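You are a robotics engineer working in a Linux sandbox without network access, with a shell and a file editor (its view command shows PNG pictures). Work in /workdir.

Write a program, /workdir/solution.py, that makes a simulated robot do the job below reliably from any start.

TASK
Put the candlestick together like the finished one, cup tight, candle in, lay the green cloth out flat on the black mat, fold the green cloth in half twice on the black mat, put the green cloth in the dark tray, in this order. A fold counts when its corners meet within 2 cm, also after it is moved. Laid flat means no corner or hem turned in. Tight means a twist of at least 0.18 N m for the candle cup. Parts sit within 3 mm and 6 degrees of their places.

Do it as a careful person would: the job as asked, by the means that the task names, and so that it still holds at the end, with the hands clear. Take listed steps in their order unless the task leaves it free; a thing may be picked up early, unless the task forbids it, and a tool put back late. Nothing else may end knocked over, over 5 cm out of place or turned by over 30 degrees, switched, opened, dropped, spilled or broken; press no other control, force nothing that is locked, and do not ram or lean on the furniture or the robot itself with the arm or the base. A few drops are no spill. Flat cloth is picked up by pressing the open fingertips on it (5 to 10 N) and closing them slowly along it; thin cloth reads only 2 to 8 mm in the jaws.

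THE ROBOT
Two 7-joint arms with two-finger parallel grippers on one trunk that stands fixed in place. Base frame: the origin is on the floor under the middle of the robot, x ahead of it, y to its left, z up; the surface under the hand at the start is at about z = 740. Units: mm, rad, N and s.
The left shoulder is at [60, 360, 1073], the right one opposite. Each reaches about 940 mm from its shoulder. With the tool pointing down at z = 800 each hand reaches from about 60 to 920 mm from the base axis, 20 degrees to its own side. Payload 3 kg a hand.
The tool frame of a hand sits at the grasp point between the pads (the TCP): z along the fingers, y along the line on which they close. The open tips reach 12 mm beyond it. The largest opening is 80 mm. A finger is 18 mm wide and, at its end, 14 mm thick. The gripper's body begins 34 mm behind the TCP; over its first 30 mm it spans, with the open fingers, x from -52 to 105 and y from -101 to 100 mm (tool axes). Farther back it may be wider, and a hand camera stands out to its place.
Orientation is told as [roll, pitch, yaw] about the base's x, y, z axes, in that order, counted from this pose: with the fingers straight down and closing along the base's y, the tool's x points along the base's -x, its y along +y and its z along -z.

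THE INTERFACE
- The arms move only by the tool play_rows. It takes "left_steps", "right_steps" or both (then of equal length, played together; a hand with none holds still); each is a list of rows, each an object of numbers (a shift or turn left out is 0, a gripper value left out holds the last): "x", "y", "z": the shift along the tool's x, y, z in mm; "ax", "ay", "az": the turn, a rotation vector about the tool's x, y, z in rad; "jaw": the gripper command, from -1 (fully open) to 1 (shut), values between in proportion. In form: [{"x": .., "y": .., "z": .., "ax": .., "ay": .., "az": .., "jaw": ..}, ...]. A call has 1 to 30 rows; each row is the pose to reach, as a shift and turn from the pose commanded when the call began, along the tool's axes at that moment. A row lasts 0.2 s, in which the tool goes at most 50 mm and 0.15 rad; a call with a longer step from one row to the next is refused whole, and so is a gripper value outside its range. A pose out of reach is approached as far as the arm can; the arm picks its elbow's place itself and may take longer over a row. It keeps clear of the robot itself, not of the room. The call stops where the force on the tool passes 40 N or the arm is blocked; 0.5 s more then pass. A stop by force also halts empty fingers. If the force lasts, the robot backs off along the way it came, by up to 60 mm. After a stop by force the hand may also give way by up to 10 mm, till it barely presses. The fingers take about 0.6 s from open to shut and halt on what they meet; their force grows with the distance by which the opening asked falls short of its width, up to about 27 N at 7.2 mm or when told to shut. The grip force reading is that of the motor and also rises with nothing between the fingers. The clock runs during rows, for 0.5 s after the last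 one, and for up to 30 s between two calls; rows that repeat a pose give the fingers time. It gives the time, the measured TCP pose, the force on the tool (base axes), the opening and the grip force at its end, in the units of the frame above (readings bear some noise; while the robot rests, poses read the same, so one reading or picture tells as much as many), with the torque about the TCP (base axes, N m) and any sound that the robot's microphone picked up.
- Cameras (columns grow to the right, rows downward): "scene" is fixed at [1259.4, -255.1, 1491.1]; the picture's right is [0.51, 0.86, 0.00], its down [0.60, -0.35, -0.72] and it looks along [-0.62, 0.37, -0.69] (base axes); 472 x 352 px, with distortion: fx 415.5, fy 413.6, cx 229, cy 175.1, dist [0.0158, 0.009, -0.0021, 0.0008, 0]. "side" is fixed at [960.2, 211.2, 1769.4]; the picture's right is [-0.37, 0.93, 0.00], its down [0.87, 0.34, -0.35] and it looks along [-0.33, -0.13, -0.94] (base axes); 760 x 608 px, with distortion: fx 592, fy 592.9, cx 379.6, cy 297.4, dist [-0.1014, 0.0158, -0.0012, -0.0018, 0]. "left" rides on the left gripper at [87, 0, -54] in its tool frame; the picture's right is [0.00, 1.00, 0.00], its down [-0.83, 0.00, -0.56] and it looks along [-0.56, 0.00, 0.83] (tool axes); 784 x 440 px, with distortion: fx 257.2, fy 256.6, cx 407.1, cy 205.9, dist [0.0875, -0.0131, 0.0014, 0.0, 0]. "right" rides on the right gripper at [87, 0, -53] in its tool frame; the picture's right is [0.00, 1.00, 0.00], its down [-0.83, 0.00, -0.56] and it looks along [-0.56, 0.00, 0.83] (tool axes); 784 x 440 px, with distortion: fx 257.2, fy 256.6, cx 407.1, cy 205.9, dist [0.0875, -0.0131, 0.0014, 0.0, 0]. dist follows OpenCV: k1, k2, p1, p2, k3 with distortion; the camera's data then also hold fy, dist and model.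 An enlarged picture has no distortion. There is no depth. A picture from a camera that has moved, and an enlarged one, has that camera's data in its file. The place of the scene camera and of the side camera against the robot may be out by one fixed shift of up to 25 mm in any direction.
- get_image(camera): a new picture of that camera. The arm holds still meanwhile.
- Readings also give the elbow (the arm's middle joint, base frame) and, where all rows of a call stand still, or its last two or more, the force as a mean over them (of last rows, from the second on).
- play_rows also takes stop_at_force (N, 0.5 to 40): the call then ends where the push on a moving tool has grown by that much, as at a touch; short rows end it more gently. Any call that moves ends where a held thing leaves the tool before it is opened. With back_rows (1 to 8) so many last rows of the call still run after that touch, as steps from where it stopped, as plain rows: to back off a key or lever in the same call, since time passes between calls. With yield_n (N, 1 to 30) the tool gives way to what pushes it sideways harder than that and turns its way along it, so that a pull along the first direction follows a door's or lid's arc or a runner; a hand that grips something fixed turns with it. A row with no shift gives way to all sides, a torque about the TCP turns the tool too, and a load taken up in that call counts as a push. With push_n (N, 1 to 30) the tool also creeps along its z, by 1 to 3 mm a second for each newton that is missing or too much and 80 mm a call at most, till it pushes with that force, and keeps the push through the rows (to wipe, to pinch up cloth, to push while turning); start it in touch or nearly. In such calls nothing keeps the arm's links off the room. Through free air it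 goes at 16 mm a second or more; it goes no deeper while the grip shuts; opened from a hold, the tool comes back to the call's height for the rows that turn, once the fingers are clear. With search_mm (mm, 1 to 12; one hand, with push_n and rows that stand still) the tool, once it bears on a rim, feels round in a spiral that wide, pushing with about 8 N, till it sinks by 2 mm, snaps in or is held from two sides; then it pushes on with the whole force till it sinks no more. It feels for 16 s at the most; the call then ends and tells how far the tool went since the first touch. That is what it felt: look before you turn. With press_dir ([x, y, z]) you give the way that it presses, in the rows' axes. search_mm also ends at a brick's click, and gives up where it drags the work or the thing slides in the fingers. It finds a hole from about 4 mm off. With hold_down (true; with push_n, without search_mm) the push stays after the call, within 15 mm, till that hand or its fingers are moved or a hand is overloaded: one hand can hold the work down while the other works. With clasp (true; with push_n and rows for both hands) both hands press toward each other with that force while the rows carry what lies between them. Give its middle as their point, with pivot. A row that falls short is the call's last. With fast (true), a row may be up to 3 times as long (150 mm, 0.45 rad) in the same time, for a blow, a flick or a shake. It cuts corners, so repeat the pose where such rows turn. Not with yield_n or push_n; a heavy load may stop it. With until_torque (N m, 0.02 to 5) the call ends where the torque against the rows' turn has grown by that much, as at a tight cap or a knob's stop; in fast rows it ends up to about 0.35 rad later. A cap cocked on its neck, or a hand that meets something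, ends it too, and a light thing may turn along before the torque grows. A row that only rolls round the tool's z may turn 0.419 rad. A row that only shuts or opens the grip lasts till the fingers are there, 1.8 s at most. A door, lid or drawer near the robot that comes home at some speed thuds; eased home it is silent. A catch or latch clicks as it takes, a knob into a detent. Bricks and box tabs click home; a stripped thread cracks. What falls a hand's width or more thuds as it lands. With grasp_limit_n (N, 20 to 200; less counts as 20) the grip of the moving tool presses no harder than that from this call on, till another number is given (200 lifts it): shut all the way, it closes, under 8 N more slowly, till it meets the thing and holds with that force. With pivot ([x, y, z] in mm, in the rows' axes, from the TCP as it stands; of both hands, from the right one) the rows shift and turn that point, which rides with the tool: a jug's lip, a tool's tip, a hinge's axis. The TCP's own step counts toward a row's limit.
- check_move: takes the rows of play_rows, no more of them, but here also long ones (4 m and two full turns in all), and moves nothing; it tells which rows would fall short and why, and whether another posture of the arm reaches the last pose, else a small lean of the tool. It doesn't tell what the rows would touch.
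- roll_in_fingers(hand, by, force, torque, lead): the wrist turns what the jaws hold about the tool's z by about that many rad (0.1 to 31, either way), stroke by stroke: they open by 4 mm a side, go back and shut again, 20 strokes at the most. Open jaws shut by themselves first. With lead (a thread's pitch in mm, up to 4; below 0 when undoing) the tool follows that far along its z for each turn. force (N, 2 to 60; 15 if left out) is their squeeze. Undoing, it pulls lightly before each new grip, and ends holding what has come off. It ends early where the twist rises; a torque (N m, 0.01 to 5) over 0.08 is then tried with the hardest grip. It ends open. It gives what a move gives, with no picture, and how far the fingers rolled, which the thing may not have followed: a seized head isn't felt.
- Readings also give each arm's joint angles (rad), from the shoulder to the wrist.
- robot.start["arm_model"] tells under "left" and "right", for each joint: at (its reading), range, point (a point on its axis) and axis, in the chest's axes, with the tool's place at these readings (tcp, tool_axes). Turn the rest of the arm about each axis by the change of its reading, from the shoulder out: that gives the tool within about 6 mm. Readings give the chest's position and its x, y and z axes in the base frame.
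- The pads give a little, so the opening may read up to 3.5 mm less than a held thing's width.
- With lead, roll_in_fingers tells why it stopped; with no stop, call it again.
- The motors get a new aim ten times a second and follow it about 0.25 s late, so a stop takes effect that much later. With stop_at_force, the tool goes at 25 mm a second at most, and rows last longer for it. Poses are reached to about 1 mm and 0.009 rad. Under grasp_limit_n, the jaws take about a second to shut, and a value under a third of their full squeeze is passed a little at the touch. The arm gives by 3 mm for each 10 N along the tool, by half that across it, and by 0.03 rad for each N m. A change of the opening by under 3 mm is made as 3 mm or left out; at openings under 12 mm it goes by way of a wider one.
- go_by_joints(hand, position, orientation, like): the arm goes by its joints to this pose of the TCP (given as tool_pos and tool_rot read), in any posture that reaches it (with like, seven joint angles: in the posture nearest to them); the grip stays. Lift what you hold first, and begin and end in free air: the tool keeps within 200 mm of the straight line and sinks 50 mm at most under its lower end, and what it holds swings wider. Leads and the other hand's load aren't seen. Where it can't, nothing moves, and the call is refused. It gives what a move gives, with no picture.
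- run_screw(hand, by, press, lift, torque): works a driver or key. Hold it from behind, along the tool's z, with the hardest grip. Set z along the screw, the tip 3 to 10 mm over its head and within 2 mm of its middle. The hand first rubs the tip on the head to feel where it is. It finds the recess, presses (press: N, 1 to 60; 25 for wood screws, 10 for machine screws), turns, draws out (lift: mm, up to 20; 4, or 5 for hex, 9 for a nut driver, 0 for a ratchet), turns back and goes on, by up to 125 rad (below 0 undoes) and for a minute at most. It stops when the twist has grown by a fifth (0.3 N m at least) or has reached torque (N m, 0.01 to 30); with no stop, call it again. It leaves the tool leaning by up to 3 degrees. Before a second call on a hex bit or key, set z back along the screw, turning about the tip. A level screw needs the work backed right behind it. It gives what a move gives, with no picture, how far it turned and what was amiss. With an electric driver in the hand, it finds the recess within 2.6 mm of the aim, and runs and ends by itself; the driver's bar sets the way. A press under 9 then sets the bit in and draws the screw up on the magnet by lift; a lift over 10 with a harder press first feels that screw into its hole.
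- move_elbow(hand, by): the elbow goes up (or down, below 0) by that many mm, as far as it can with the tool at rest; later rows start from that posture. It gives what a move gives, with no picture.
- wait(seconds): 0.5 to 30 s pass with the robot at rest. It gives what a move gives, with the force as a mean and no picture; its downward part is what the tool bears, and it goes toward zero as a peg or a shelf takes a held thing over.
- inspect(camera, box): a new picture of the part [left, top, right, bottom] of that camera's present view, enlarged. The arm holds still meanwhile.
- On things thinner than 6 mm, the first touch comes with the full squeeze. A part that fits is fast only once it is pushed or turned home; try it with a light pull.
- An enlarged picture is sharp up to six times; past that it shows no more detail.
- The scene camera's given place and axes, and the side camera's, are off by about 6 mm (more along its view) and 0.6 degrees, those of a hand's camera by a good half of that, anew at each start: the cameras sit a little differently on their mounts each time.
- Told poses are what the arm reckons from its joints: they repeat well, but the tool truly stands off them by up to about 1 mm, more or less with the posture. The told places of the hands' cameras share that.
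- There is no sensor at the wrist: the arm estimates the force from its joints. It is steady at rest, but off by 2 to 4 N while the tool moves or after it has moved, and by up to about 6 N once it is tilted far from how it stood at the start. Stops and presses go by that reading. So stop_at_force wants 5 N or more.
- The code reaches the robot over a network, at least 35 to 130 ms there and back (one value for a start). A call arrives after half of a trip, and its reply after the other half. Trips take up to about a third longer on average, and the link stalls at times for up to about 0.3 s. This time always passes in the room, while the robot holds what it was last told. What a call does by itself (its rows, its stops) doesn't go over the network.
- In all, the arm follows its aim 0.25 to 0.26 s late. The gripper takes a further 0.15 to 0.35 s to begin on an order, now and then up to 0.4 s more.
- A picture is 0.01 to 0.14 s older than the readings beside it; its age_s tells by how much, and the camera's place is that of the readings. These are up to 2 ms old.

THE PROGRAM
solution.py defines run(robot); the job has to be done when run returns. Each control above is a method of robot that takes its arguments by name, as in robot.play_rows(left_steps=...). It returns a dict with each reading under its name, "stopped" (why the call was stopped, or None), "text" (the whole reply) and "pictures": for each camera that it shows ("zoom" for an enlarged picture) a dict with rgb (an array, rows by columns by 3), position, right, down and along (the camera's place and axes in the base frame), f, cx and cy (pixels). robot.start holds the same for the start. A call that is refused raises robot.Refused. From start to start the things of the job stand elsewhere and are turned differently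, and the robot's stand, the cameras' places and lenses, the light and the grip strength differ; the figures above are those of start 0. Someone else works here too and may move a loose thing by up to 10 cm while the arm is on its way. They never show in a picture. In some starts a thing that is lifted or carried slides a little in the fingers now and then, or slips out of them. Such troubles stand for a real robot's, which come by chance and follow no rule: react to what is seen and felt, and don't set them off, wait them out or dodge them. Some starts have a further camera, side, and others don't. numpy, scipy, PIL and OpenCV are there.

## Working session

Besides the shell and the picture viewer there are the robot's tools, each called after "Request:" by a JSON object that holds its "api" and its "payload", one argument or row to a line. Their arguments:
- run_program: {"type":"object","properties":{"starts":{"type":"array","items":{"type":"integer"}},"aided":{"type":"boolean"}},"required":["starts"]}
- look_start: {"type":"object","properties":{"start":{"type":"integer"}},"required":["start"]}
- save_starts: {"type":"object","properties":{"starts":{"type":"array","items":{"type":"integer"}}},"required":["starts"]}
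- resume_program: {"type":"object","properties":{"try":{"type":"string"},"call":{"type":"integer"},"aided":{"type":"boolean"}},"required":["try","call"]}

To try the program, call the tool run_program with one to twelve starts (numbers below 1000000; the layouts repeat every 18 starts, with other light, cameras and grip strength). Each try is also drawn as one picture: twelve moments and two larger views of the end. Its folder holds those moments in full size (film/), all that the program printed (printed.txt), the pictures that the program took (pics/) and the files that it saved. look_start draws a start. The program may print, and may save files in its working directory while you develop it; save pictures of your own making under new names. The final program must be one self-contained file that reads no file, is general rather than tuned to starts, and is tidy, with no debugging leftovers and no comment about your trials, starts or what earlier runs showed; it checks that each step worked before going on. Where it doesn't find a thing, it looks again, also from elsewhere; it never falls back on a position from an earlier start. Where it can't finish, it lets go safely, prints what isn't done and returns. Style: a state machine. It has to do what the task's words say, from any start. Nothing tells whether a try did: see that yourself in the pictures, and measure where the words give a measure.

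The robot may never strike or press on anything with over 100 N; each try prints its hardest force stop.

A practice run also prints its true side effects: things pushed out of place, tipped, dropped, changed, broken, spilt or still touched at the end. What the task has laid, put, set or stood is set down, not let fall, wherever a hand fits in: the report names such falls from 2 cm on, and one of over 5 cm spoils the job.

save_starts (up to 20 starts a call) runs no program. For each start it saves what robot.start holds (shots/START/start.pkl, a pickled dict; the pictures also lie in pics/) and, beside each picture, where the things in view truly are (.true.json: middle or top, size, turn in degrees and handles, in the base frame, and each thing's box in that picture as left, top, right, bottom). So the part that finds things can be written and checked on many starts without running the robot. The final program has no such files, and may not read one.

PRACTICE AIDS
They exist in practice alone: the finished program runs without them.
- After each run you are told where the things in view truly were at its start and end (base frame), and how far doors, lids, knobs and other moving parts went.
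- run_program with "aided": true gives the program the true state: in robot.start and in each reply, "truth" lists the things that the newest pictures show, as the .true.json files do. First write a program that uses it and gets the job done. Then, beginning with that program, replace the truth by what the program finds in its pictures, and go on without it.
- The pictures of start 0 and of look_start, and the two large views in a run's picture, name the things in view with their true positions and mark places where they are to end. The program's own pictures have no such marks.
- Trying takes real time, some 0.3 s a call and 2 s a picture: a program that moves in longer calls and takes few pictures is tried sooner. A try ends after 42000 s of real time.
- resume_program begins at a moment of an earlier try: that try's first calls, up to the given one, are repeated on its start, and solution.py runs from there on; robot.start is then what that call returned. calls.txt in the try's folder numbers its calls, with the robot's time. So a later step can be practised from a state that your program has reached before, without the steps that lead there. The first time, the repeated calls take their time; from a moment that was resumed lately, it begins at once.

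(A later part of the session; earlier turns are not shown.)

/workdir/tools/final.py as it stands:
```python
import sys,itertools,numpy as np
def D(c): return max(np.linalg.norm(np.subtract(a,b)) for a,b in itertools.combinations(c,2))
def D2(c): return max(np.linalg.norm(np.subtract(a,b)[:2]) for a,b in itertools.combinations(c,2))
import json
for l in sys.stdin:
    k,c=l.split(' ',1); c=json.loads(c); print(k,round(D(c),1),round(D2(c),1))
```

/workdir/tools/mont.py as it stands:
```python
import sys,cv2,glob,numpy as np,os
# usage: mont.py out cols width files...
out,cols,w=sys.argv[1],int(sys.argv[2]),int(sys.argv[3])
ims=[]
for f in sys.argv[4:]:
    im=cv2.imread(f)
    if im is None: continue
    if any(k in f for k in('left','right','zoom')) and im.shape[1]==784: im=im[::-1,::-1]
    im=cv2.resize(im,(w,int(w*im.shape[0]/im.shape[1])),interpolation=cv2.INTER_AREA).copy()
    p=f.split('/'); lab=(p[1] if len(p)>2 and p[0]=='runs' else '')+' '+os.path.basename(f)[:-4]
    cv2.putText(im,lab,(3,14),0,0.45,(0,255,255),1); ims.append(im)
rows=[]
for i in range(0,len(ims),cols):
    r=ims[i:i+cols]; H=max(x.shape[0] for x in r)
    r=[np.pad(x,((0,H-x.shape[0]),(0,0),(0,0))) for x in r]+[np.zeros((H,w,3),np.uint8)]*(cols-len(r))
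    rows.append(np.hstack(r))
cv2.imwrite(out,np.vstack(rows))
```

```bash
cd /workdir; python tools/final.py <<'E'
85 [[696.0, 319.0, 750.0], [699.0, 316.0, 747.0], [704.0, 312.0, 746.0], [699.0, 321.0, 752.0]]
87 [[696.0, 320.0, 752.0], [691.0, 319.0, 750.0], [695.0, 316.0, 750.0], [702.0, 316.0, 749.0]]
88 [[726.0, 305.0, 746.0], [722.0, 306.0, 749.0], [718.0, 307.0, 752.0], [722.0, 307.0, 754.0]]
89 [[708.0, 312.0, 750.0], [710.0, 320.0, 764.0], [719.0, 308.0, 749.0], [712.0, 311.0, 749.0]]
90 [[732.0, 302.0, 756.0], [735.0, 301.0, 750.0], [732.0, 299.0, 761.0], [732.0, 302.0, 757.0]]
92 [[730.0, 298.0, 748.0], [737.0, 297.0, 746.0], [729.0, 297.0, 753.0], [725.0, 297.0, 750.0]]
93 [[739.0, 400.0, 752.0], [726.0, 411.0, 758.0], [700.0, 416.0, 754.0], [699.0, 418.0, 752.0]]
94 [[687.0, 325.0, 748.0], [688.0, 324.0, 749.0], [693.0, 325.0, 751.0], [697.0, 319.0, 747.0]]
95 [[697.0, 321.0, 761.0], [699.0, 316.0, 746.0], [693.0, 320.0, 746.0], [693.0, 318.0, 748.0]]
E
for k in 84 85 86 87 88 89 90 91 92 93 94 95; do echo $k $(grep -a STATE runs/049_start$k/log.txt | tail -1); done; ls runs/049_start91 runs/049_start91/pics | head -80
```

```text
85 11.9 10.6
87 11.4 11.4
88 10.2 8.2
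89 21.2 15.0
90 11.6 3.6
92 12.6 12.0
93 43.9 43.9
94 11.7 11.7
95 15.9 7.2
84 STATE put_cloth_down t 3300.9 rt 16126
85 STATE put_cloth_down t 1081.0 rt 4824
86 STATE put_cloth_down t 2735.1 rt 13941
87 STATE put_cloth_down t 879.3 rt 3689
88 STATE put_cloth_down t 703.4 rt 2759
89 STATE put_cloth_down t 1014.3 rt 4304
90 STATE put_cloth_down t 999.7 rt 3911
91 STATE find_parts t 830.7 rt 2135
92 STATE put_cloth_down t 881.6 rt 3635
93 STATE put_cloth_down t 3329.6 rt 17095
94 STATE put_cloth_down t 774.1 rt 3218
95 STATE put_cloth_down t 757.0 rt 3237
runs/049_start91:
calls.txt
film
film.png
log.txt
pics
printed.txt
solution.py

runs/049_start91/pics:
000_left.json
000_left.png
000_right.json
000_right.png
000_scene.json
000_scene.png
000_side.json
000_side.png
001_left.json
001_left.png
002_right.json
002_right.png
007_left.json
007_left.png
011_left.json
011_left.png
020_right.json
020_right.png
022_right.json
022_right.png
025_right.json
025_right.png
027_right.json
027_right.png
030_right.json
030_right.png
033_right.json
033_right.png
036_right.json
036_right.png
040_zoom.json
040_zoom.png
043_zoom.json
043_zoom.png
054_right.json
054_right.png
056_right.json
056_right.png
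058_right.json
058_right.png
061_right.json
061_right.png
063_right.json
063_right.png
072_right.json
072_right.png
074_right.json
074_right.png
077_right.json
077_right.png
079_right.json
079_right.png
082_right.json
082_right.png
092_right.json
092_right.png
094_right.json
094_right.png
096_right.json
096_right.png
099_right.json
099_right.png
101_right.json
101_right.png
112_right.json
112_right.png
114_right.json
114_right.png
116_right.json
116_right.png
```

```bash
cd /workdir; grep -an "STATE\|SETBACK" runs/049_start84/log.txt | cut -c1-120 | sed -n 20,75p; python tools/f2c.py 049 | cut -c1-200
```

```text
539:STATE judge_open_cloth t 556.0 rt 2043
551:STATE smooth t 569.6 rt 2078
568:STATE judge_open_cloth t 601.3 rt 2190
577:STATE spread t 609.9 rt 2210
600:STATE judge_open_cloth t 647.7 rt 2397
608:STATE smooth t 652.9 rt 2408
618:STATE judge_open_cloth t 669.3 rt 2454
626:STATE fold_first t 673.8 rt 2465
646:STATE judge_strip t 707.9 rt 2657
654:STATE fold_second t 712.7 rt 2671
666:SETBACK fold_second the left hand has not got both layers 
667:STATE put_cloth_down t 735.5 rt 2783
675:STATE judge_packet t 747.7 rt 2825
682:STATE judge_strip t 749.9 rt 2832
689:STATE unfold t 751.9 rt 2838
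694:SETBACK unfold the left hand was stopped on its way 
695:STATE put_cloth_down t 758.3 rt 2855
697:STATE judge_open_cloth t 760.6 rt 2861
704:STATE spread t 764.0 rt 2869
727:STATE judge_open_cloth t 799.4 rt 3105
735:STATE spread t 803.9 rt 3115
758:STATE judge_open_cloth t 835.7 rt 3266
766:STATE spread t 841.8 rt 3279
789:STATE judge_open_cloth t 877.1 rt 3446
797:STATE fold_first t 881.5 rt 3455
817:STATE judge_strip t 915.4 rt 3623
825:STATE unfold t 921.1 rt 3636
830:SETBACK unfold the left hand was stopped on its way 
831:STATE put_cloth_down t 925.8 rt 3647
833:STATE judge_open_cloth t 928.8 rt 3653
840:STATE spread t 931.8 rt 3661
863:STATE judge_open_cloth t 977.7 rt 3937
871:STATE spread t 982.3 rt 3949
894:STATE judge_open_cloth t 1019.0 rt 4190
902:STATE spread t 1024.2 rt 4205
925:STATE judge_open_cloth t 1064.8 rt 4511
933:STATE spread t 1070.8 rt 4526
949:SETBACK spread the fingers closed on nothing 
950:STATE put_cloth_down t 1096.4 rt 4683
952:STATE judge_open_cloth t 1099.6 rt 4690
959:STATE spread t 1103.1 rt 4700
978:STATE judge_open_cloth t 1131.9 rt 4863
986:STATE spread t 1136.8 rt 4875
1002:SETBACK spread the fingers closed on nothing 
1003:STATE put_cloth_down t 1169.5 rt 5105
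1005:STATE judge_open_cloth t 1172.9 rt 5112
1012:STATE spread t 1176.0 rt 5119
1036:STATE judge_open_cloth t 1220.5 rt 5346
1044:STATE spread t 1224.9 rt 5356
1068:STATE judge_open_cloth t 1268.0 rt 5608
1083:STATE spread t 1283.5 rt 5637
1101:STATE judge_open_cloth t 1318.8 rt 5805
1109:STATE spread t 1323.7 rt 5817
1128:STATE judge_open_cloth t 1354.0 rt 5963
1136:STATE spread t 1358.9 rt 5972
1167:STATE judge_open_cloth t 1405.0 rt 6266
84 m 37.2 [166. 148. 148. 174.] [23.  2. -1.  1.] strip [148. 294. 138. 300.] [ 4. -1.  0.  2.] nip [637.  87. 763.] 7.4s 4.2/11.7 4.6/7.3 end 4.6/11.9 4.6/7.2 [737. 164. 774.] [737.  52. 775.] ['[-4.
85 m 11.1 [151. 145. 149. 154.] [ 7. -2. -2.  2.] strip [146. 293. 144. 300.] [-1. -1. -2.  3.] nip [640.  82. 762.] 2.6s 3.2/39.1 4.7/39.0 end 3.2/39.3 4.5/38.8 [737. 162. 776.] [736.  54. 775.] ['[-
85 m  5.3 [146. 146. 152. 152.] [ 2. -2. -0.  2.] strip [149. 294. 148. 297.] [2. 0. 0. 2.] nip [637.  81. 762.] 3.0s 4.1/12.3 4.1/38.8 end 4.3/13.1 4.0/38.4 [736. 162. 774.] [736.  54. 774.] ['[-0.6,
86 m 13.4 [165. 147. 142. 153.] [ 6.  8. -2.  1.] strip [146. 292. 144. 301.] [ 6. -3. -2.  2.] nip [638.  86. 763.] 3.1s 4.0/10.2 4.0/33.1 end 3.8/9.8 4.0/32.9 [737. 164. 774.] [737.  52. 775.] ['[-1
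86 m  9.3 [156. 146. 150. 142.] [ 6. -2.  3.  1.] strip [142. 293. 145. 300.] [ 0. -2.  1. -0.] nip [635.  88. 763.] 6.9s 4.4/6.1 4.4/5.7 end 4.2/5.4 4.4/5.6 [737. 164. 775.] [737.  51. 775.] ['[-1.4,
86 m 13.8 [161. 147. 149. 152.] [9. 2. 3. 4.] strip [145. 292. 149. 301.] [ 3. -3.  1. -0.] nip [636.  86. 763.] 7.0s 4.0/10.6 4.2/6.5 end 4.0/9.7 4.2/6.3 [737. 164. 775.] [737.  52. 775.] ['[-0.6, -1
86 m 44.3 [173. 148. 148. 164.] [28.  1.  0. -1.] strip [149. 295. 148. 298.] [-1.  0. -0.  6.] nip [639.  83. 763.] 7.3s 4.4/11.0 4.0/7.0 end 4.4/11.1 4.0/7.5 [737. 164. 774.] [737.  52. 775.] ['[0.3
87 m  4.3 [152. 147. 151. 152.] [3. 0. 0. 1.] strip [150. 296. 149. 300.] [ 5. -2.  2.  0.] nip [639.  84. 762.] 3.0s 5.0/8.6 4.0/31.2 end 5.0/8.0 4.0/31.3 [736. 160. 773.] [735.  53. 773.] ['[-1.2, -
88 m  4.3 [150. 148. 152. 150.] [1. 2. 0. 3.] strip [148. 297. 145. 298.] [ 1.  1. -0.  0.] nip [636.  87. 763.] 3.1s 3.3/24.1 4.8/23.7 end 3.7/24.2 4.8/24.4 [736. 158. 776.] [736.  50. 775.] ['[-1.2,
89 m  4.9 [153. 148. 150. 147.] [2. 3. 0. 2.] strip [147. 296. 146. 300.] [-4.  3. -0.  1.] nip [639.  82. 762.] 11.6s 4.6/8.9 4.6/4.8 end 4.6/9.2 4.6/4.9 [737. 157. 774.] [737.  50. 774.] ['[2.1, 1.4
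90 m  5.7 [150. 145. 154. 151.] [-0. -2.  2.  4.] strip [146. 297. 146. 302.] [ 2. -1. -1. -0.] nip [635.  85. 762.] 3.0s 4.1/14.3 3.9/41.1 end 3.9/13.2 3.9/41.0 [736. 162. 775.] [736.  54. 776.] ['[-
92 m  4.7 [151. 144. 151. 150.] [ 2. -0.  0.  3.] strip [142. 297. 142. 300.] [ 1. -2. -2.  0.] nip [635.  86. 763.] 7.2s 4.1/9.8 4.1/10.1 end 4.1/9.1 4.1/10.3 [736. 162. 774.] [736.  54. 774.] ['[1.3
93 m 11.4 [158. 146. 146. 152.] [ 7. -2.  3.  2.] strip [147. 292. 149. 308.] [ 3. -2.  4.  5.] nip [640. 190. 762.] 7.0s 3.8/9.3 3.2/39.3 end 3.8/9.9 3.2/39.3 [725. 180. 775.] [723.  73. 774.] ['[-2.
93 m  2.9 [149. 151. 150. 148.] [0. 1. 1. 2.] strip [144. 299. 143. 298.] [ 1. -2. -1. -0.] nip [635. 181. 762.] 7.3s 3.2/38.9 4.5/5.0 end 3.2/39.4 4.5/6.0 [724. 181. 774.] [724.  73. 774.] ['[-2.4, 1
93 m 34.8 [168. 146. 149. 158.] [22. -3.  2. -2.] strip [142. 297. 152. 296.] [ 1. -4.  1.  3.] nip [636. 180. 762.] 7.4s 4.2/13.9 3.8/12.0 end 3.2/38.9 3.8/11.8 [724. 183. 775.] [724.  72. 774.] ['[-
94 m  4.3 [152. 148. 150. 153.] [1. 2. 0. 2.] strip [150. 294. 150. 300.] [ 4. -0.  3.  1.] nip [638.  87. 763.] 2.6s 3.4/31.6 4.3/32.8 end 3.1/31.9 4.3/32.2 [736. 161. 775.] [736.  54. 774.] ['[-3.2,
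95 m  5.5 [151. 148. 150. 152.] [2. 2. 0. 3.] strip [149. 298. 146. 297.] [-0.  1. -1. -0.] nip [636.  86. 763.] 2.8s 5.2/7.5 4.7/34.3 end 5.2/8.0 4.4/34.2 [736. 162. 774.] [736.  55. 775.] ['[-1.4, -
```

```bash
cd /workdir; cat dev/dbg.py | head -60; cat dev/lib.py | head -60; head -c 1200 runs/049_start84/calls.txt
```

```text
_shots=[0]
def top_picture(spy,view,shape,label,z):
    t=spy.truth.get('green cloth',{}); L=CLOTH_SIDE
    log(label,'area',round(shape.area/L/L,2),'truth',t.get('own_corners'),t.get('lies_open')); r=Rectangle.around(shape.outline); log('RECT',_shots[0]+1,spy.n,r.centre,r.size,round(r.yaw,2),round(shape.area/r.size.prod(),3),'top',t.get('top_z'))
    im=np.ascontiguousarray(view.sample(at(shape.grid.xy,z)))
    px=lambda p:tuple(int(q) for q in (np.asarray(p)[:2]-shape.grid.low)[::-1])
    tips=shape.tips()
    for p in tips: cv2.circle(im,px(p.point),7,(255,0,0))
    for p in t.get('own_corners',[]): cv2.drawMarker(im,px(p),(255,0,255),cv2.MARKER_TILTED_CROSS,7)
    im=np.ascontiguousarray(im[::-1,::-1][110:-110,110:-110])
    for p in tips:
        if p.likeness>0.4: u,v=px(p.point); cv2.putText(im,f'{p.likeness*10:.0f}',(549-u+6,549-v+6),0,0.6,(255,255,0),2)
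    cv2.putText(im,f"{label} {shape.area/L/L:.2f} {t.get('lies_open')} #{spy.n}",(3,20),0,0.7,(255,255,0),2)
    _shots[0]+=1; cv2.imwrite(f'top_{_shots[0]:02d}.png',im[:,:,::-1])
def watch_cloth(spy):
    init=Shape.__init__
    def keep(self,view,z,*a): self.view=view; self.z=z; init(self,view,z,*a)
    Shape.__init__=keep
    def wrapm(name,after):
        f=getattr(ClothWork,name)
        def g(self,*a,**k):
            log('>',name,*[x for x in a if isinstance(x,(str,float))]); r=f(self,*a,**k); after(self,a,r); return r
        setattr(ClothWork,name,g)
    wrapm('look',lambda s,a,r: (top_picture(spy,r.view,r,getattr(s,'label',''),r.z),setattr(s,'label','again')))
    wrapm('pinch',lambda s,a,r: log('pinched',{h:(s.arms.width(h),g.pose.point[:2],g.inward,round(g.pose.yaw,1)) for h,g in a[0].items()}))
    wrapm('stretch',lambda s,a,r: log('span',round(r)))
    wrapm('close_on',lambda s,a,r: log('closed',{h:(s.arms.width(h),s.arms.reading[h+'_gripper_force']) for h in a[0]}))
def quick_survey(b):
    a=b.arms
    views=[a.view(a.reading['pictures'][h],h) for h in HANDS]
    b.mat=find_mat(views,b.table_z); c=b.mat.centre
    b.park('left','right')
    for p in [b.overhead('left',c+[-15,20]),Pose(at(c+[-60,230],1060),-1.57)]:
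        b.cruise('left',p); views.append(a.look('left'))
    b.park('left')
    for p in [Pose(at(c+[-130,-130],1060),0),Pose(at(c+[-20,-170],1060),1.57),b.overhead('right',c+[-15,-20])]:
        b.cruise('right',p); views.append(a.look('right'))
    b.mat,a.camera_error=fit_mat_and_cameras(views,b.mat,b.table_z)
    log('mat',b.mat,{h:np.r_[e[:3],e[3:]*1000] for h,e in a.camera_error.items()})
    b.note_tray(Rectangle(c+[-5,310],np.array([225.,225]),0)); b.top=b.grid.xy[...,0]>560
def clear_foot(b,spy,foot):
    a=b.arms; S=np.array([612.,b.mat.centre[1]-435]); y=0.3
    b.cruise('right',Pose(at(foot,1060),y),width=30); a.move('right',Pose(at(foot,866),y)); a.jaws(0,'right')
    a.move('right',Pose(at(foot,1000),y),Pose(at(S,1000),y),Pose(at(S,872),y),step=30); a.move('right',Pose(at(S,866),y),step=3); a.jaws(40,'right'); b.rise('right')
    b.standing['foot']=[(S,46,26),(S,4,141)]
def side_shot(spy,b,name,pts):
    a=b.arms; b.park('right'); p=np.mean(pts,0)
    b.cruise('left',Pose(at(p+[-215,0],1060),-math.pi,(0.45,0)),width=80); a.move('left',Pose(at(p+[-125,0],810),-math.pi,(0.45,0)))
    v=a.zoom('left',np.r_[at(pts,740),at(pts,790)]); cv2.imwrite(f'side_{name}.png',v.rgb[:,:,::-1]); b.rise('left')
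import time as _time, sys as _sys, traceback as _tb
STARTS=[[546.9, 179.5, 1081.0], [503.3, 237.9, 984.0], [531.1, 264.3, 994.3], [599.8, 357.1, 1027.2], [628.7, 208.8, 1005.8], [649.5, 241.4, 1083.2], [544.0, 266.3, 1034.1], [646.2, 227.4, 1089.8], [591.4, 168.0, 984.3], [476.9, 203.0, 1015.7], [470.5, 206.8, 1028.1], [578.8, 224.2, 1091.5], [488.5, 215.4, 990.8], [652.1, 199.1, 1008.7], [555.9, 170.2, 1036.3], [479.8, 198.8, 1085.2], [625.7, 274.0, 1054.8], [611.1, 245.1, 990.0]]
def which(robot): return int(np.argmin(np.linalg.norm(np.array(STARTS)-robot.start['left_tool_pos'],axis=1)))
np.set_printoptions(suppress=True,precision=1,linewidth=200)
_T0=_time.time()
def log(*a):
    with open('log.txt','a') as f: print(*a,file=f)
class Spy:
    def __init__(s,robot):
        s.r=robot; s.start=robot.start; s.Refused=robot.Refused; s.n=0; s.truth={}; s.clock=0; s.note(robot.start)
    def note(s,r):
        if r.get('truth'): s.truth={t['name']:t for t in r['truth']}
    def __getattr__(s,name):
        f=getattr(s.r,name)
        def g(**k):
            s.n+=1; r=f(**k); s.note(r); s.clock=r.get('clock',s.clock)
            opts={a:b for a,b in k.items() if not a.endswith('_steps')}
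            line=f'  #{s.n} {name} {opts} t={s.clock} rt={_time.time()-_T0:.0f}'
            for h in HANDS:
                if h+'_steps' in k and h+'_tool_pos' in r: line+=f" |{h[0]} n{len(k[h+'_steps'])} {r[h+'_tool_pos']} {r[h+'_tool_rot']} F{r[h+'_ft_force']} T{r[h+'_torque']} w{r[h+'_width']} g{r[h+'_gripper_force']} J{np.round(r[h+'_joint angles'][:3],2).tolist()}"
            extra=[l for l in r['text'].split('\n') if l and not l.startswith(('clock','left_','right_','chest','left joints','right joints'))]
            if name not in('get_image','inspect') and extra: line+=' >> '+' / '.join(extra)[:400]
            log(line); return r
        return g
def resumed(robot):
    spy=Spy(robot)
    if not all(h in robot.start.get('pictures',{}) for h in HANDS):
        pics={h:spy.get_image(camera=h)['pictures'][h] for h in HANDS}
        spy.start=dict(robot.start,pictures=pics)
    return spy
1 3.4 s play_rows
2 5.4 s play_rows
3 6.8 s go_by_joints
4 8.0 s play_rows
5 8.1 s get_image
6 8.3 s get_image
7 10.9 s play_rows
8 12.7 s play_rows
9 12.8 s get_image
10 15.9 s play_rows
11 17.7 s play_rows
12 17.8 s get_image
13 19.6 s play_rows
14 22.1 s play_rows
15 24.5 s play_rows
16 27.3 s play_rows
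17 29.6 s play_rows
18 31.4 s play_rows
19 31.5 s get_image
20 33.3 s play_rows
21 33.4 s get_image
22 35.2 s play_rows
23 35.3 s get_image
24 38.6 s play_rows
25 38.7 s get_image
26 42.3 s play_rows
27 42.4 s get_image
28 44.2 s play_rows
29 46.2 s play_rows
30 46.3 s get_image
31 49.0 s play_rows
32 49.1 s get_image
33 56.7 s play_rows
34 58.6 s play_rows
35 58.7 s inspect
36 59.5 s play_rows
37 60.5 s play_rows
38 60.7 s inspect
39 63.1 s play_rows
40 64.3 s play_rows
41 65.3 s play_rows
42 71.2 s play_rows
43 72.6 s play_rows
44 74.0 s play_rows
45 75.0 s play_rows
46 76.1 s play_rows
47 77.1 s play_rows
48 78.2 s play_rows
49 78.2 s inspect
50 79.2 s play_rows
51 81.6 s play_rows
52 82.6 s play_rows
53 82.7 s inspect
54 84.5 s play_rows
55 86.7 s play_rows
56 86.8 s inspect
57 87.9 s play_rows
58 89.5 s play_rows
59 89.6 s inspect
60 91.7 s play_rows
61 92.5 s play_rows
62 9
```

```bash
cd /workdir; sed -n '654,696p;825,832p' runs/049_start84/log.txt | cut -c1-520; echo; grep -a -B6 "SETBACK fold_second" runs/049_start84/log.txt | grep -a "closed\|SETB"; grep -a -B2 "SETBACK unfold" runs/049_start84/log.txt | tail -8| cut -c1-600
```

```text
STATE fold_second t 712.7 rt 2671
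  #447 play_rows {} t=715.4 rt=2677 |l n8 [529.4, 399.8, 1060.4] [0.003, 0.002, -3.14] F[1.0, -1.0, -1.8] T[-0.02, 0.15, 0.01] w79.8 g0.0 J[-0.43, -0.23, 0.33]
  #448 play_rows {} t=717.8 rt=2683 |r n9 [537.5, -57.8, 1060.4] [-0.004, 0.0, -0.024] F[0.3, -0.1, -0.4] T[-0.05, 0.18, 0.06] w36.1 g0.0 J[0.36, 0.06, 0.21]
  #449 play_rows {} t=720.2 rt=2688 |r n9 [537.7, 90.9, 797.0] [0.002, -0.523, -0.026] F[-0.2, -0.8, -0.2] T[0.05, 0.01, -0.06] w36.1 g0.1 J[0.78, 0.68, -0.03]
  #450 play_rows {} t=722.6 rt=2693 |l n9 [732.7, 87.0, 1059.4] [-0.003, -0.002, 3.119] F[-1.9, 0.1, -0.1] T[-0.23, -0.1, -0.02] w45.6 g0.0 J[0.03, 0.66, 0.52]
  #451 play_rows {} t=724.9 rt=2701 |l n8 [732.6, 86.7, 768.0] [-0.002, 0.0, 3.115] F[-0.9, -1.4, -2.7] T[0.19, -0.11, 0.07] w45.6 g0.0 J[0.08, 1.02, 0.4]
> close_on 12.0
  #452 play_rows {} t=725.7 rt=2707 |l n1 [732.6, 87.0, 759.6] [-0.002, 0.0, 3.117] F[-1.2, -1.0, -1.1] T[0.15, -0.09, 0.09] w45.6 g0.1 J[0.08, 1.04, 0.4]
  #453 play_rows {'push_n': 7.0, 'grasp_limit_n': 200.0} t=733.3 rt=2766 |l n7 [734.0, 85.3, 757.3] [0.007, 0.003, 3.115] F[-0.7, -1.3, 7.0] T[-0.15, -0.16, 0.05] w4.2 g5.8 J[0.08, 1.04, 0.4]
  #454 play_rows {} t=734.1 rt=2771 |l n1 [734.0, 85.3, 757.3] [0.007, 0.003, 3.115] F[-0.7, -1.3, 7.0] T[-0.16, -0.16, 0.05] w4.2 g6.0 J[0.08, 1.04, 0.4]
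  #455 play_rows {} t=735.5 rt=2783 |l n1 [732.5, 86.4, 763.6] [0.005, 0.0, 3.115] F[-2.4, 0.5, -0.8] T[-0.15, -0.26, 0.11] w2.3 g37.9 J[0.08, 1.03, 0.41]
closed {'left': (2.3, 37.9)}
SETBACK fold_second the left hand has not got both layers 
STATE put_cloth_down t 735.5 rt 2783
  #456 play_rows {} t=736.3 rt=2791 |l n1 [732.3, 86.4, 769.0] [0.003, 0.0, 3.115] F[-2.2, 0.3, -2.2] T[-0.17, -0.25, -0.09] w2.3 g38.3 J[0.07, 1.02, 0.41]
  #457 play_rows {} t=737.5 rt=2801 |l n1 [732.8, 86.6, 769.6] [0.003, 0.0, 3.115] F[-1.3, 0.4, -2.2] T[-0.17, -0.16, -0.05] w32.3 g0.0 J[0.07, 1.02, 0.41]
  #458 play_rows {} t=739.1 rt=2806 |l n5 [732.8, 86.5, 824.5] [0.003, 0.0, 3.115] F[-0.2, 0.2, -1.7] T[-0.14, -0.02, -0.05] w32.3 g0.0 J[0.05, 0.92, 0.44]
  #459 play_rows {} t=741.1 rt=2811 |l n7 [732.6, 86.5, 1060.7] [0.005, 0.0, 3.115] F[-2.0, 0.0, -3.1] T[-0.05, -0.22, 0.1] w32.3 g0.1 J[0.02, 0.66, 0.54]
  #460 play_rows {} t=743.1 rt=2815 |r n7 [477.6, -38.6, 946.5] [0.005, -0.524, -0.024] F[-0.3, 0.3, -1.4] T[0.09, -0.05, -0.06] w36.1 g0.1 J[0.67, 0.04, -0.02]
  #461 play_rows {} t=744.5 rt=2818 |r n4 [477.5, -38.2, 1060.7] [0.003, -0.522, -0.025] F[-1.2, 0.7, -1.0] T[-0.02, -0.08, -0.06] w36.1 g0.1 J[0.7, -0.19, 0.0]
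  #462 play_rows {} t=747.7 rt=2825 |l n9 [530.8, 399.0, 1061.5] [-0.002, 0.002, 3.121] F[-1.0, -0.8, -0.2] T[-0.03, -0.16, -0.09] w32.3 g0.0 J[-0.48, -0.23, 0.38] |r n9 [530.2, -300.1, 1061.0] [0.002, 0.0, -0.021] F[-0.8, 0.6, 0.6] T[-0.1, 0.02, -0.1] w36.1 g0.0 J[0.6, -0.23, -0.45]
STATE judge_packet t 747.7 rt 2825
> look left 290.0
  #463 play_rows {} t=749.9 rt=2830 |l n8 [626.0, 103.1, 1056.9] [-0.003, 0.4, -3.14] F[-2.1, 0.9, -0.5] T[-0.19, -0.17, 0.06] w80.2 g0.0 J[-0.21, 0.11, 0.67]
  #464 inspect {'camera': 'left', 'box': [219, 29, 595, 241]} t=749.9 rt=2832
setback area 0.46 truth None None
RECT 9 464 [685.5  90.6] [163.2 292.3] 0.04 0.82 top None
MEAS {"label": "setback", "n": 464, "shot": 9, "t": 749.9, "folds": 1, "sides": [146.9, 243.0, 145.5, 297.2], "gaps": [3.7, -0.1, 2.2, 2.2], "area": 39125, "pts": [[629.3, -61.2], [773.6, -33.1], [762.8, 209.7], [619.7, 235.9]], "misfit": 53.0, "faults": null, "corners": null, "open": null}
STATE judge_strip t 749.9 rt 2832
> look left 360.0
  #465 play_rows {} t=751.9 rt=2836 |l n1 [620.9, 90.2, 1056.3] [-0.001, 0.402, -3.14] F[-1.9, 0.8, -0.8] T[-0.06, -0.18, 0.06] w80.2 g0.0 J[-0.19, 0.12, 0.68]
  #466 inspect {'camera': 'left', 'box': [174, 0, 642, 263]} t=751.9 rt=2838
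setback area 0.46 truth None None
RECT 10 466 [684.9  91.1] [164.3 293.3] 0.04 0.817 top None
MEAS {"label": "setback", "n": 466, "shot": 10, "t": 751.9, "folds": 1, "sides": [148.0, 243.8, 146.0, 298.0], "gaps": [3.7, -0.2, 2.5, 2.0], "area": 39353, "pts": [[628.3, -61.1], [773.6, -33.0], [762.5, 210.5], [618.8, 236.8]], "misfit": 52.2, "faults": null, "corners": null, "open": null}
STATE unfold t 751.9 rt 2838
  #467 check_move {} t=751.9 rt=2841 >> every row is in reach
> pinch
  #468 play_rows {} t=757.0 rt=2852 |r n11 [669.8, -10.1, 1059.8] [0.002, -0.007, 1.782] F[-4.2, -10.9, 4.2] T[0.39, -0.02, 0.46] w44.1 g0.0 J[-0.02, 0.62, 0.75]
  #469 play_rows {} t=758.3 rt=2855 |l n9 [610.8, 83.1, 1051.9] [0.291, 0.337, -2.464] F[-1.2, 0.7, -0.8] T[-0.29, -0.18, -0.02] w44.1 g0.0 J[-0.13, 0.09, 0.62] >> stops so far: 1, the hardest at 41 N / stopped in row 4 (left hand): the force on the tool passed its limit at 41 N (the readings are from after the stop) (hand on the other arm); the commanded pose is now the measured one
SETBACK unfold the left hand was stopped on its way 
STATE put_cloth_down t 758.3 rt 2855
  #470 play_rows {} t=760.6 rt=2861 |l n8 [526.0, 398.8, 1061.9] [-0.005, -0.007, -2.505] F[0.1, -1.1, -1.5] T[0.14, -0.06, -0.09] w47.9 g0.2 J[-0.31, -0.23, 0.22] |r n8 [539.4, -305.7, 1063.3] [0.016, -0.014, 1.763] F[-0.7, 0.9, 0.9] T[-0.07, 0.1, -0.12] w44.1 g0.0 J[-0.57, -0.22, 0.65] >> stops so far: 1, the hardest at 41 N
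STATE unfold t 921.1 rt 3636
  #548 check_move {} t=921.1 rt=3638 >> every row is in reach
> pinch
  #549 play_rows {} t=924.6 rt=3644 |r n7 [651.5, -34.4, 1061.3] [-0.002, 0.002, 1.668] F[-1.9, 0.8, -0.7] T[-0.13, -0.03, -0.12] w44.5 g0.1 J[0.05, 0.46, 0.56] >> stops so far: 1, the hardest at 41 N
  #550 play_rows {} t=925.8 rt=3647 |l n10 [607.1, 75.1, 1052.1] [0.19, 0.386, -2.653] F[-2.0, 1.1, -0.7] T[-0.22, -0.2, 0.02] w44.1 g0.0 J[-0.28, 0.12, 0.8] >> stops so far: 2, the hardest at 50 N / stopped in row 3 (right hand): the force on the tool passed its limit at 50 N (the readings are from after the stop) (hand on the other arm); the commanded pose is now the measured one
SETBACK unfold the left hand was stopped on its way 
STATE put_cloth_down t 925.8 rt 3647
  #551 play_rows {} t=928.8 rt=3653 |l n8 [527.3, 398.7, 1058.0] [0.005, -0.003, -2.686] F[-0.6, -2.5, -2.7] T[0.14, -0.22, -0.09] w44.1 g0.0 J[-0.5, -0.24, 0.4] |r n8 [530.4, -296.9, 1069.9] [0.014, 0.0, 1.635] F[-0.2, 0.1, 0.3] T[0.04, 0.16, -0.19] w44.5 g0.0 J[-0.26, -0.22, 0.38] >> stops so far: 2, the hardest at 50 N

closed {'left': (2.3, 37.9)}
SETBACK fold_second the left hand has not got both layers 
closed {'left': (1.9, 37.9)}
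SETBACK fold_second the left hand has not got both layers 
closed {'left': (2.7, 6.0)}
SETBACK fold_second the left hand has not got both layers 
--
  #1424 play_rows {} t=2823.4 rt=14046 |r n9 [663.0, -29.0, 1059.5] [0.006, 0.002, 1.561] F[-0.5, 1.5, 0.5] T[-0.05, 0.1, -0.1] w44.1 g0.1 J[0.34, 0.46, 0.2] >> stops so far: 2, the hardest at 50 N
  #1425 play_rows {} t=2824.7 rt=14048 |l n9 [607.9, 75.7, 1053.2] [0.281, 0.333, -2.426] F[-3.1, 1.0, 0.9] T[-0.28, -0.14, 0.17] w43.3 g0.0 J[-0.11, 0.09, 0.62] >> stops so far: 3, the hardest at 50 N / stopped in row 4 (left hand): the force on the tool passed its limit at 46 N (the readings are from after the stop) (hand on the other arm); the commanded pose is now the measured one
SETBACK unfold the left hand was stopped on its way 
--
  #1584 play_rows {} t=3168.9 rt=15568 |r n10 [674.2, -28.0, 1061.5] [0.0, 0.0, 1.75] F[-1.0, 1.5, -0.7] T[-0.15, 0.13, -0.21] w44.5 g0.0 J[0.27, 0.5, 0.29] >> stops so far: 3, the hardest at 50 N
  #1585 play_rows {} t=3170.3 rt=15570 |l n10 [606.9, 73.2, 1054.1] [0.297, 0.331, -2.389] F[-2.3, -0.4, -1.3] T[-0.28, 0.02, 0.09] w44.1 g0.1 J[-0.11, 0.09, 0.62] >> stops so far: 4, the hardest at 58 N / stopped in row 4 (right hand): the force on the tool passed its limit at 58 N (the readings are from after the stop) (hand on the other arm); the commanded pose is now the measured one
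SETBACK unfold the left hand was stopped on its way 
```

```bash
cd /workdir; L=runs/049_start86/log.txt; n=$(grep -an "STATE spread" $L | tail -11 | head -1 | cut -d: -f1); sed -n "$((n-8)),$((n+62))p" $L | cut -c1-420; ls runs/049_start86/top_* | tail -14 | tr '\n' ' '
```

```text
STATE judge_open_cloth t 2569.3 rt 13101
> look right 430.0
  #1279 play_rows {} t=2571.9 rt=13107 |l n10 [528.8, 399.2, 1059.1] [0.007, 0.002, -1.651] F[0.4, 0.2, -0.3] T[0.08, 0.21, -0.01] w32.2 g0.0 J[-0.31, -0.22, 0.22]
  #1280 play_rows {} t=2574.2 rt=13113 |r n9 [687.0, 88.7, 1056.2] [0.002, 0.4, 3.142] F[-2.5, 2.5, 1.5] T[-0.17, -0.11, -0.05] w80.0 g0.0 J[0.71, 0.56, -0.06]
  #1281 inspect {'camera': 'right', 'box': [148, 0, 650, 281]} t=2574.2 rt=13115
away area 0.51 truth None None
RECT 53 1281 [874.2  85.2] [229.7 295.2] 0.53 0.647 top None
MEAS {"label": "away", "n": 1281, "shot": 53, "t": 2574.2, "folds": 0, "sides": [215.5, 294.8, 241.2, 310.8], "gaps": [17.2, 120.1, 18.6, 2.7], "area": 43876, "pts": [[870.2, -107.2], [1047.6, 15.1], [914.4, 278.1], [706.0, 156.6]], "misfit": 192.2, "faults": null, "corners": null, "open": null}
STATE spread t 2574.2 rt 13115
  #1282 check_move {} t=2574.2 rt=13120 >> left hand would fall short: row 5, 6, 7, 8 (row 5: the arm would meet the other arm; short by 12.0 mm and 0.0 rad; no clear posture reaches the last pose from here; it does with the tool turned by [-0.524, -0.017, 0.0] rad about the base axes)
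  #1283 check_move {} t=2574.2 rt=13122 >> every row is in reach
> pinch
  #1284 play_rows {} t=2578.4 rt=13129 |r n10 [528.7, -299.8, 1059.3] [-0.003, 0.005, 3.14] F[-1.9, -0.9, 1.9] T[0.19, -0.18, 0.08] w80.0 g0.1 J[0.4, -0.22, -0.27]
  #1285 play_rows {} t=2580.7 rt=13135 |l n8 [738.7, 128.3, 1060.1] [0.0, 0.0, -1.061] F[-1.0, 0.6, -1.4] T[0.09, 0.14, 0.05] w44.2 g0.0 J[0.08, 0.58, 0.36]
  #1286 play_rows {} t=2582.8 rt=13140 |l n8 [738.0, 128.5, 769.6] [0.002, 0.0, -1.059] F[-0.9, 1.5, 1.4] T[0.02, 0.08, 0.12] w44.2 g0.1 J[0.1, 0.96, 0.28]
> close_on 25.0
  #1287 play_rows {} t=2583.6 rt=13144 |l n1 [738.2, 129.1, 759.0] [0.002, 0.0, -1.059] F[-0.2, 0.5, 0.1] T[0.02, -0.02, 0.04] w44.2 g0.1 J[0.11, 0.98, 0.28]
  #1288 play_rows {'push_n': 7.0, 'grasp_limit_n': 200.0} t=2590.9 rt=13210 |l n7 [740.1, 128.4, 755.1] [0.0, 0.001, -1.066] F[-0.9, 1.4, 6.3] T[0.14, 0.14, 0.24] w3.6 g9.0 J[0.11, 0.99, 0.28]
  #1289 play_rows {} t=2591.7 rt=13216 |l n1 [740.1, 128.4, 755.1] [0.0, -0.001, -1.066] F[-0.8, 1.4, 6.4] T[0.16, 0.15, 0.25] w3.6 g9.6 J[0.11, 0.99, 0.28]
  #1290 play_rows {} t=2592.7 rt=13224 |l n2 [737.5, 129.2, 775.6] [-0.004, 0.002, -1.067] F[0.0, -0.6, 1.4] T[0.09, 0.15, 0.06] w3.0 g7.3 J[0.1, 0.95, 0.29]
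closed {'left': (3.0, 7.3)}
pinched {'left': (3.0, array([738.5, 129.3]), array([0.9, 0.5]), -1.1)}
  #1291 play_rows {} t=2595.8 rt=13252 |l n12 [585.3, -60.6, 1143.1] [0.002, 0.0, -1.067] F[-1.0, 0.3, -0.1] T[0.07, 0.02, 0.07] w3.0 g7.9 J[0.3, 0.41, 0.48]
  #1292 play_rows {} t=2600.1 rt=13294 |l n18 [825.8, 194.3, 782.1] [0.0, -0.002, -1.067] F[-1.0, 0.8, -0.2] T[-0.05, 0.09, 0.05] w3.0 g7.9 J[0.08, 1.2, 0.25]
  #1293 play_rows {} t=2601.0 rt=13303 |l n2 [826.6, 194.5, 764.8] [0.002, -0.003, -1.066] F[0.4, 1.1, 0.3] T[0.09, 0.09, 0.12] w3.0 g7.7 J[0.08, 1.24, 0.25]
  #1294 play_rows {} t=2602.6 rt=13316 |l n1 [826.6, 194.7, 764.8] [0.002, -0.003, -1.066] F[0.3, 1.1, 0.2] T[0.07, 0.08, 0.11] w56.4 g0.1 J[0.08, 1.24, 0.25]
  #1295 play_rows {} t=2604.3 rt=13324 |l n5 [826.2, 194.3, 819.4] [0.002, -0.002, -1.066] F[-2.0, -0.2, -1.3] T[0.01, -0.13, 0.02] w56.4 g0.1 J[0.07, 1.13, 0.26]
  #1296 play_rows {} t=2606.2 rt=13329 |l n7 [811.1, 198.1, 1059.7] [0.0, -0.003, -1.066] F[1.6, 0.3, -1.0] T[0.14, 0.31, 0.15] w56.4 g0.0 J[0.07, 0.85, 0.28]
STATE judge_open_cloth t 2606.2 rt 13329
> look right 430.0
  #1297 play_rows {} t=2608.5 rt=13335 |l n8 [529.5, 399.9, 1060.0] [0.005, -0.005, -1.066] F[0.9, 0.3, 0.7] T[0.04, 0.27, 0.21] w56.4 g0.1 J[-0.35, -0.23, 0.26]
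  #1298 play_rows {} t=2611.9 rt=13344 |r n10 [686.8, 88.9, 1057.4] [-0.002, 0.405, 3.136] F[-2.7, 0.5, 0.2] T[-0.08, -0.24, 0.07] w80.0 g0.0 J[0.72, 0.56, -0.08]
  #1299 inspect {'camera': 'right', 'box': [148, 0, 652, 282]} t=2611.9 rt=13346
trail area 0.36 truth None None
RECT 54 1299 [739.2 115.7] [144.  326.8] -0.69 0.651 top None
MEAS {"label": "trail", "n": 1299, "shot": 54, "t": 2611.9, "folds": 0, "sides": [84.9, 273.2, 117.0, 322.6], "gaps": [-7.3, 9.4, 11.4, 47.8], "area": 30632, "pts": [[610.2, 6.0], [693.9, -8.2], [868.1, 202.3], [780.6, 279.9]], "misfit": 207.1, "faults": null, "corners": null, "open": null}
STATE spread t 2611.9 rt 13346
  #1300 check_move {} t=2611.9 rt=13348 >> every row is in reach
> pinch
  #1301 play_rows {} t=2616.1 rt=13357 |r n11 [642.8, 45.6, 1060.2] [0.003, 0.001, 1.159] F[-0.2, 0.4, 3.3] T[0.13, -0.07, 0.08] w44.0 g0.1 J[0.82, 0.55, -0.3]
  #1302 play_rows {} t=2619.4 rt=13366 |l n9 [841.2, 219.7, 1060.5] [0.051, -0.08, -0.761] F[-0.2, 0.0, -0.5] T[0.09, 0.2, 0.05] w44.4 g0.1 J[0.05, 0.9, 0.28]
  #1303 play_rows {} t=2621.6 rt=13374 |l n8 [841.5, 219.6, 770.6] [0.0, -0.056, -0.761] F[0.0, 1.7, 1.3] T[-0.14, 0.19, 0.09] w44.4 g0.1 J[0.05, 1.25, 0.24] |r n8 [643.1, 45.0, 768.4] [0.003, 0.001, 1.159] F[-1.3, -0.9, 1.4] T[0.1, -0.16, 0.09] w44.0 g0.1 J[0.78, 0.93, -0.21]
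> close_on 25.0
  #1304 play_rows {} t=2622.3 rt=13381 |l n1 [841.3, 219.9, 760.1] [0.003, -0.047, -0.761] F[-0.6, 2.2, 0.5] T[-0.34, 0.04, 0.01] w44.4 g0.0 J[0.06, 1.27, 0.23] |r n1 [642.9, 45.5, 759.3] [0.003, 0.001, 1.159] F[-0.7, 1.5, 1.8] T[-0.14, -0.03, 0.14] w44.0 g0.0 J[0.78, 0.95, -0.2]
  #1305 play_rows {'push_n': 7.0, 'grasp_limit_n': 200.0} t=2630.5 rt=13470 |l n7 [842.0, 218.9, 755.6] [0.0, -0.053, -0.76] F[0.8, -1.7, 7.2] T[0.03, 0.28, 0.2] w2.0 g10.1 J[0.06, 1.29, 0.23] |r n7 [643.5, 46.7, 758.4] [-0.005, 0.0, 1.157] F[-0.6, 2.7, 7.2] T[-0.1, -0.12, 0.09] w3.2 g9.8 J[0.78, 0.95, -0.21]
  #1306 play_rows {} t=2631.2 rt=13478 |l n1 [842.0, 218.9, 755.6] [0.0, -0.053, -0.76] F[0.9, -1.8, 7.1] T[0.03, 0.27, 0.21] w2.0 g10.3 J[0.06, 1.29, 0.23] |r n1 [643.5, 46.7, 758.4] [-0.005, 0.0, 1.157] F[-0.7, 2.8, 7.2] T[-0.12, -0.13, 0.09] w3.2 g10.7 J[0.78, 0.95, -0.21]
  #1307 play_rows {} t=2632.9 rt=13496 |l n2 [841.9, 218.7, 776.3] [0.0, -0.049, -0.759] F[0.9, -0.1, 0.0] T[0.0, 0.25, 0.09] w2.0 g10.0 J[0.05, 1.24, 0.24] |r n2 [642.6, 46.0, 779.9] [-0.002, 0.005, 1.157] F[-1.7, -0.2, 1.3] T[-0.03, -0.23, 0.01] w3.2 g9.0 J[0.78, 0.91, -0.21]
closed {'left': (2.0, 10.0), 'right': (3.2, 9.0)}
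pinched {'left': (2.0, array([841.7, 219.1]), array([-0.7, -0.7]), -0.8), 'right': (3.2, array([643.,  45.]), array([ 0.9, -0.4]), 1.2)}
  #1308 play_rows {} t=2635.8 rt=13533 |l n11 [660.2, 205.8, 1070.9] [0.002, -0.002, 0.089] F[0.9, -0.5, 0.2] T[0.02, 0.17, 0.07] w2.0 g9.6 J[0.08, 0.22, 0.18] |r n11 [660.8, -52.2, 1071.0] [-0.002, -0.005, 2.005] F[-0.6, -0.7, 1.5] T[0.08, -0.05, 0.12] w3.2 g9.4 J[0.6, 0.4, -0.16]
> stretch 660.7777674066656 240.0
  #1309 play_rows {'stop_at_force': 5.0} t=2637.2 rt=13547 |l n8 [660.8, 212.5, 1072.5] [-0.002, -0.002, 0.089] F[-0.3, -2.5, 1.3] T[0.01, 0.15, 0.13] w2.0 g10.2 J[0.07, 0.22, 0.18] |r n8 [660.8, -56.5, 1072.4] [-0.002, -0.007, 2.007] F[-1.4, 2.5, -0.3] T[0.03, -0.14, 0.17] w3.2 g8.9 J[0.6, 0.39, -0.16] >> stopped in row 4 (right hand): the force on the tool changed by as much as was asked; the commanded pose now lie
span 263
  #1310 play_rows {} t=2639.7 rt=13575 |l n6 [501.3, 210.3, 1072.0] [0.002, 0.005, 0.089] F[-0.4, -0.7, 0.1] T[0.11, 0.2, 0.07] w2.0 g9.6 J[0.11, -0.24, 0.21] |r n6 [502.4, -55.4, 1071.0] [0.004, 0.005, 2.014] F[-1.1, 1.4, 0.3] T[-0.1, -0.09, 0.12] w3.2 g9.1 J[0.69, -0.03, -0.08]
  #1311 play_rows {} t=2644.2 rt=13633 |l n19 [860.4, 209.6, 767.8] [-0.033, -0.117, 0.089] F[-0.2, 0.1, -0.3] T[0.09, 0.25, 0.16] w2.0 g9.7 J[0.14, 1.3, 0.11] |r n19 [862.8, -54.3, 768.7] [-0.424, 0.03, 2.011] F[-2.3, 0.7, 1.4] T[-0.06, -0.03, 0.05] w3.2 g9.5 J[0.39, 1.35, -0.04]
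  #1312 play_rows {} t=2644.9 rt=13644 |l n1 [861.1, 209.8, 762.7] [-0.033, -0.117, 0.089] F[-0.5, -0.3, -0.9] T[0.23, 0.2, 0.02] w2.0 g10.1 J[0.14, 1.32, 0.11] |r n1 [862.5, -54.7, 771.2] [-0.424, 0.03, 2.011] F[-2.8, 1.1, 2.6] T[-0.24, -0.07, 0.05] w3.2 g8.4 J[0.39, 1.34, -0.04]
  #1313 play_rows {} t=2646.1 rt=13656 |l n1 [861.0, 209.8, 762.5] [-0.033, -0.117, 0.089] F[-0.5, -0.1, -1.1] T[0.23, 0.2, 0.04] w32.0 g0.1 J[0.14, 1.32, 0.11] |r n1 [862.5, -54.7, 771.6] [-0.424, 0.03, 2.011] F[-3.5, 1.4, 1.5] T[-0.25, -0.24, 0.08] w32.0 g0.0 J[0.39, 1.34, -0.04]
  #1314 play_rows {} t=2648.4 rt=13678 |l n8 [905.5, 210.6, 821.7] [-0.122, -0.433, 0.115] F[0.4, 0.3, -0.1] T[0.08, 0.23, 0.02] w32.0 g0.0 J[0.12, 1.19, 0.09] |r n8 [890.8, -54.2, 851.9] [-0.749, 0.063, 1.988] F[-4.8, 2.7, 0.2] T[-0.1, -0.28, -0.22] w32.2 g0.0 J[0.39, 1.2, -0.05]
  #1315 play_rows {} t=2650.5 rt=13700 |l n7 [905.3, 210.3, 1060.3] [-0.122, -0.433, 0.113] F[1.3, 1.3, 1.5] T[-0.12, 0.32, 0.1] w32.0 g0.1 J[0.12, 0.88, 0.11] |r n7 [890.4, -53.8, 1060.3] [-0.747, 0.065, 1.988] F[-5.5, 1.7, 1.7] T[-0.11, -0.25, -0.25] w32.2 g0.1 J[0.39, 0.86, -0.06]
STATE judge_open_cloth t 2650.5 rt 13700
> look right 430.0
  #1316 play_rows {} t=2653.9 rt=13709 |l n10 [529.9, 398.6, 1059.4] [0.003, -0.001, 0.087] F[0.8, 1.1, -1.0] T[-0.07, 0.27, 0.03] w32.0 g0.1 J[-0.17, -0.22, 0.08]
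  #1317 play_rows {} t=2656.2 rt=13715 |r n9 [686.5, 89.3, 1057.1] [0.004, 0.408, 3.138] F[-2.5, 1.2, 1.0] T[-0.07, -0.21, 0.16] w80.0 g0.1 J[0.65, 0.56, 0.02]
  #1318 inspect {'camera': 'right', 'box': [145, 0, 651, 283]} t=2656.2 rt=13717
  #1319 play_rows {} t=2657.8 rt=13721 |r n3 [759.0, 120.1, 1119.3] [-0.004, 0.548, 3.14] F[-3.1, 2.8, 0.8] T[-0.3, -0.26, -0.06] w80.0 g0.1 J[0.66, 0.84, -0.0]
  #1320 get_image {'camera': 'right'} t=2657.8 rt=13722
  #1321 inspect {'camera': 'right', 'box': [262, 56, 503, 192]} t=2657.8 rt=13724
away area 0.33 truth None None
RECT 55 1321 [917.3 152.6] [135.4 312.6] -0.11 0.672 top None
MEAS {"label": "away", "n": 1321, "shot": 55, "t": 2657.8, "folds": 0, "sides": [31.2, 288.9, 105.3, 312.8], "gaps": [-9.0, -6.8, 8.6, 27.6], "area": 28427, "pts": [[881.1, 12.3], [912.3, 10.6], [967.3, 294.2], [866.5, 324.7]], "misfit": 260.8, "faults": null, "corners": null, "open": null}
STATE spread t 2657.8 rt 13725
runs/049_start86/top_50.png runs/049_start86/top_51.png runs/049_start86/top_52.png runs/049_start86/top_53.png runs/049_start86/top_54.png runs/049_start86/top_55.png runs/049_start86/top_56.png runs/049_start86/top_57.png runs/049_start86/top_58.png runs/049_start86/top_59.png runs/049_start86/top_60.png runs/049_start86/top_61.png runs/049_start86/top_62.png runs/049_start86/top_63.png 
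```

```bash
cd /workdir; python tools/mont.py /tmp/m86.png 4 380 runs/049_start86/top_{49,50,51,52,53,54,55,56}.png
```

```text
(no output)
```

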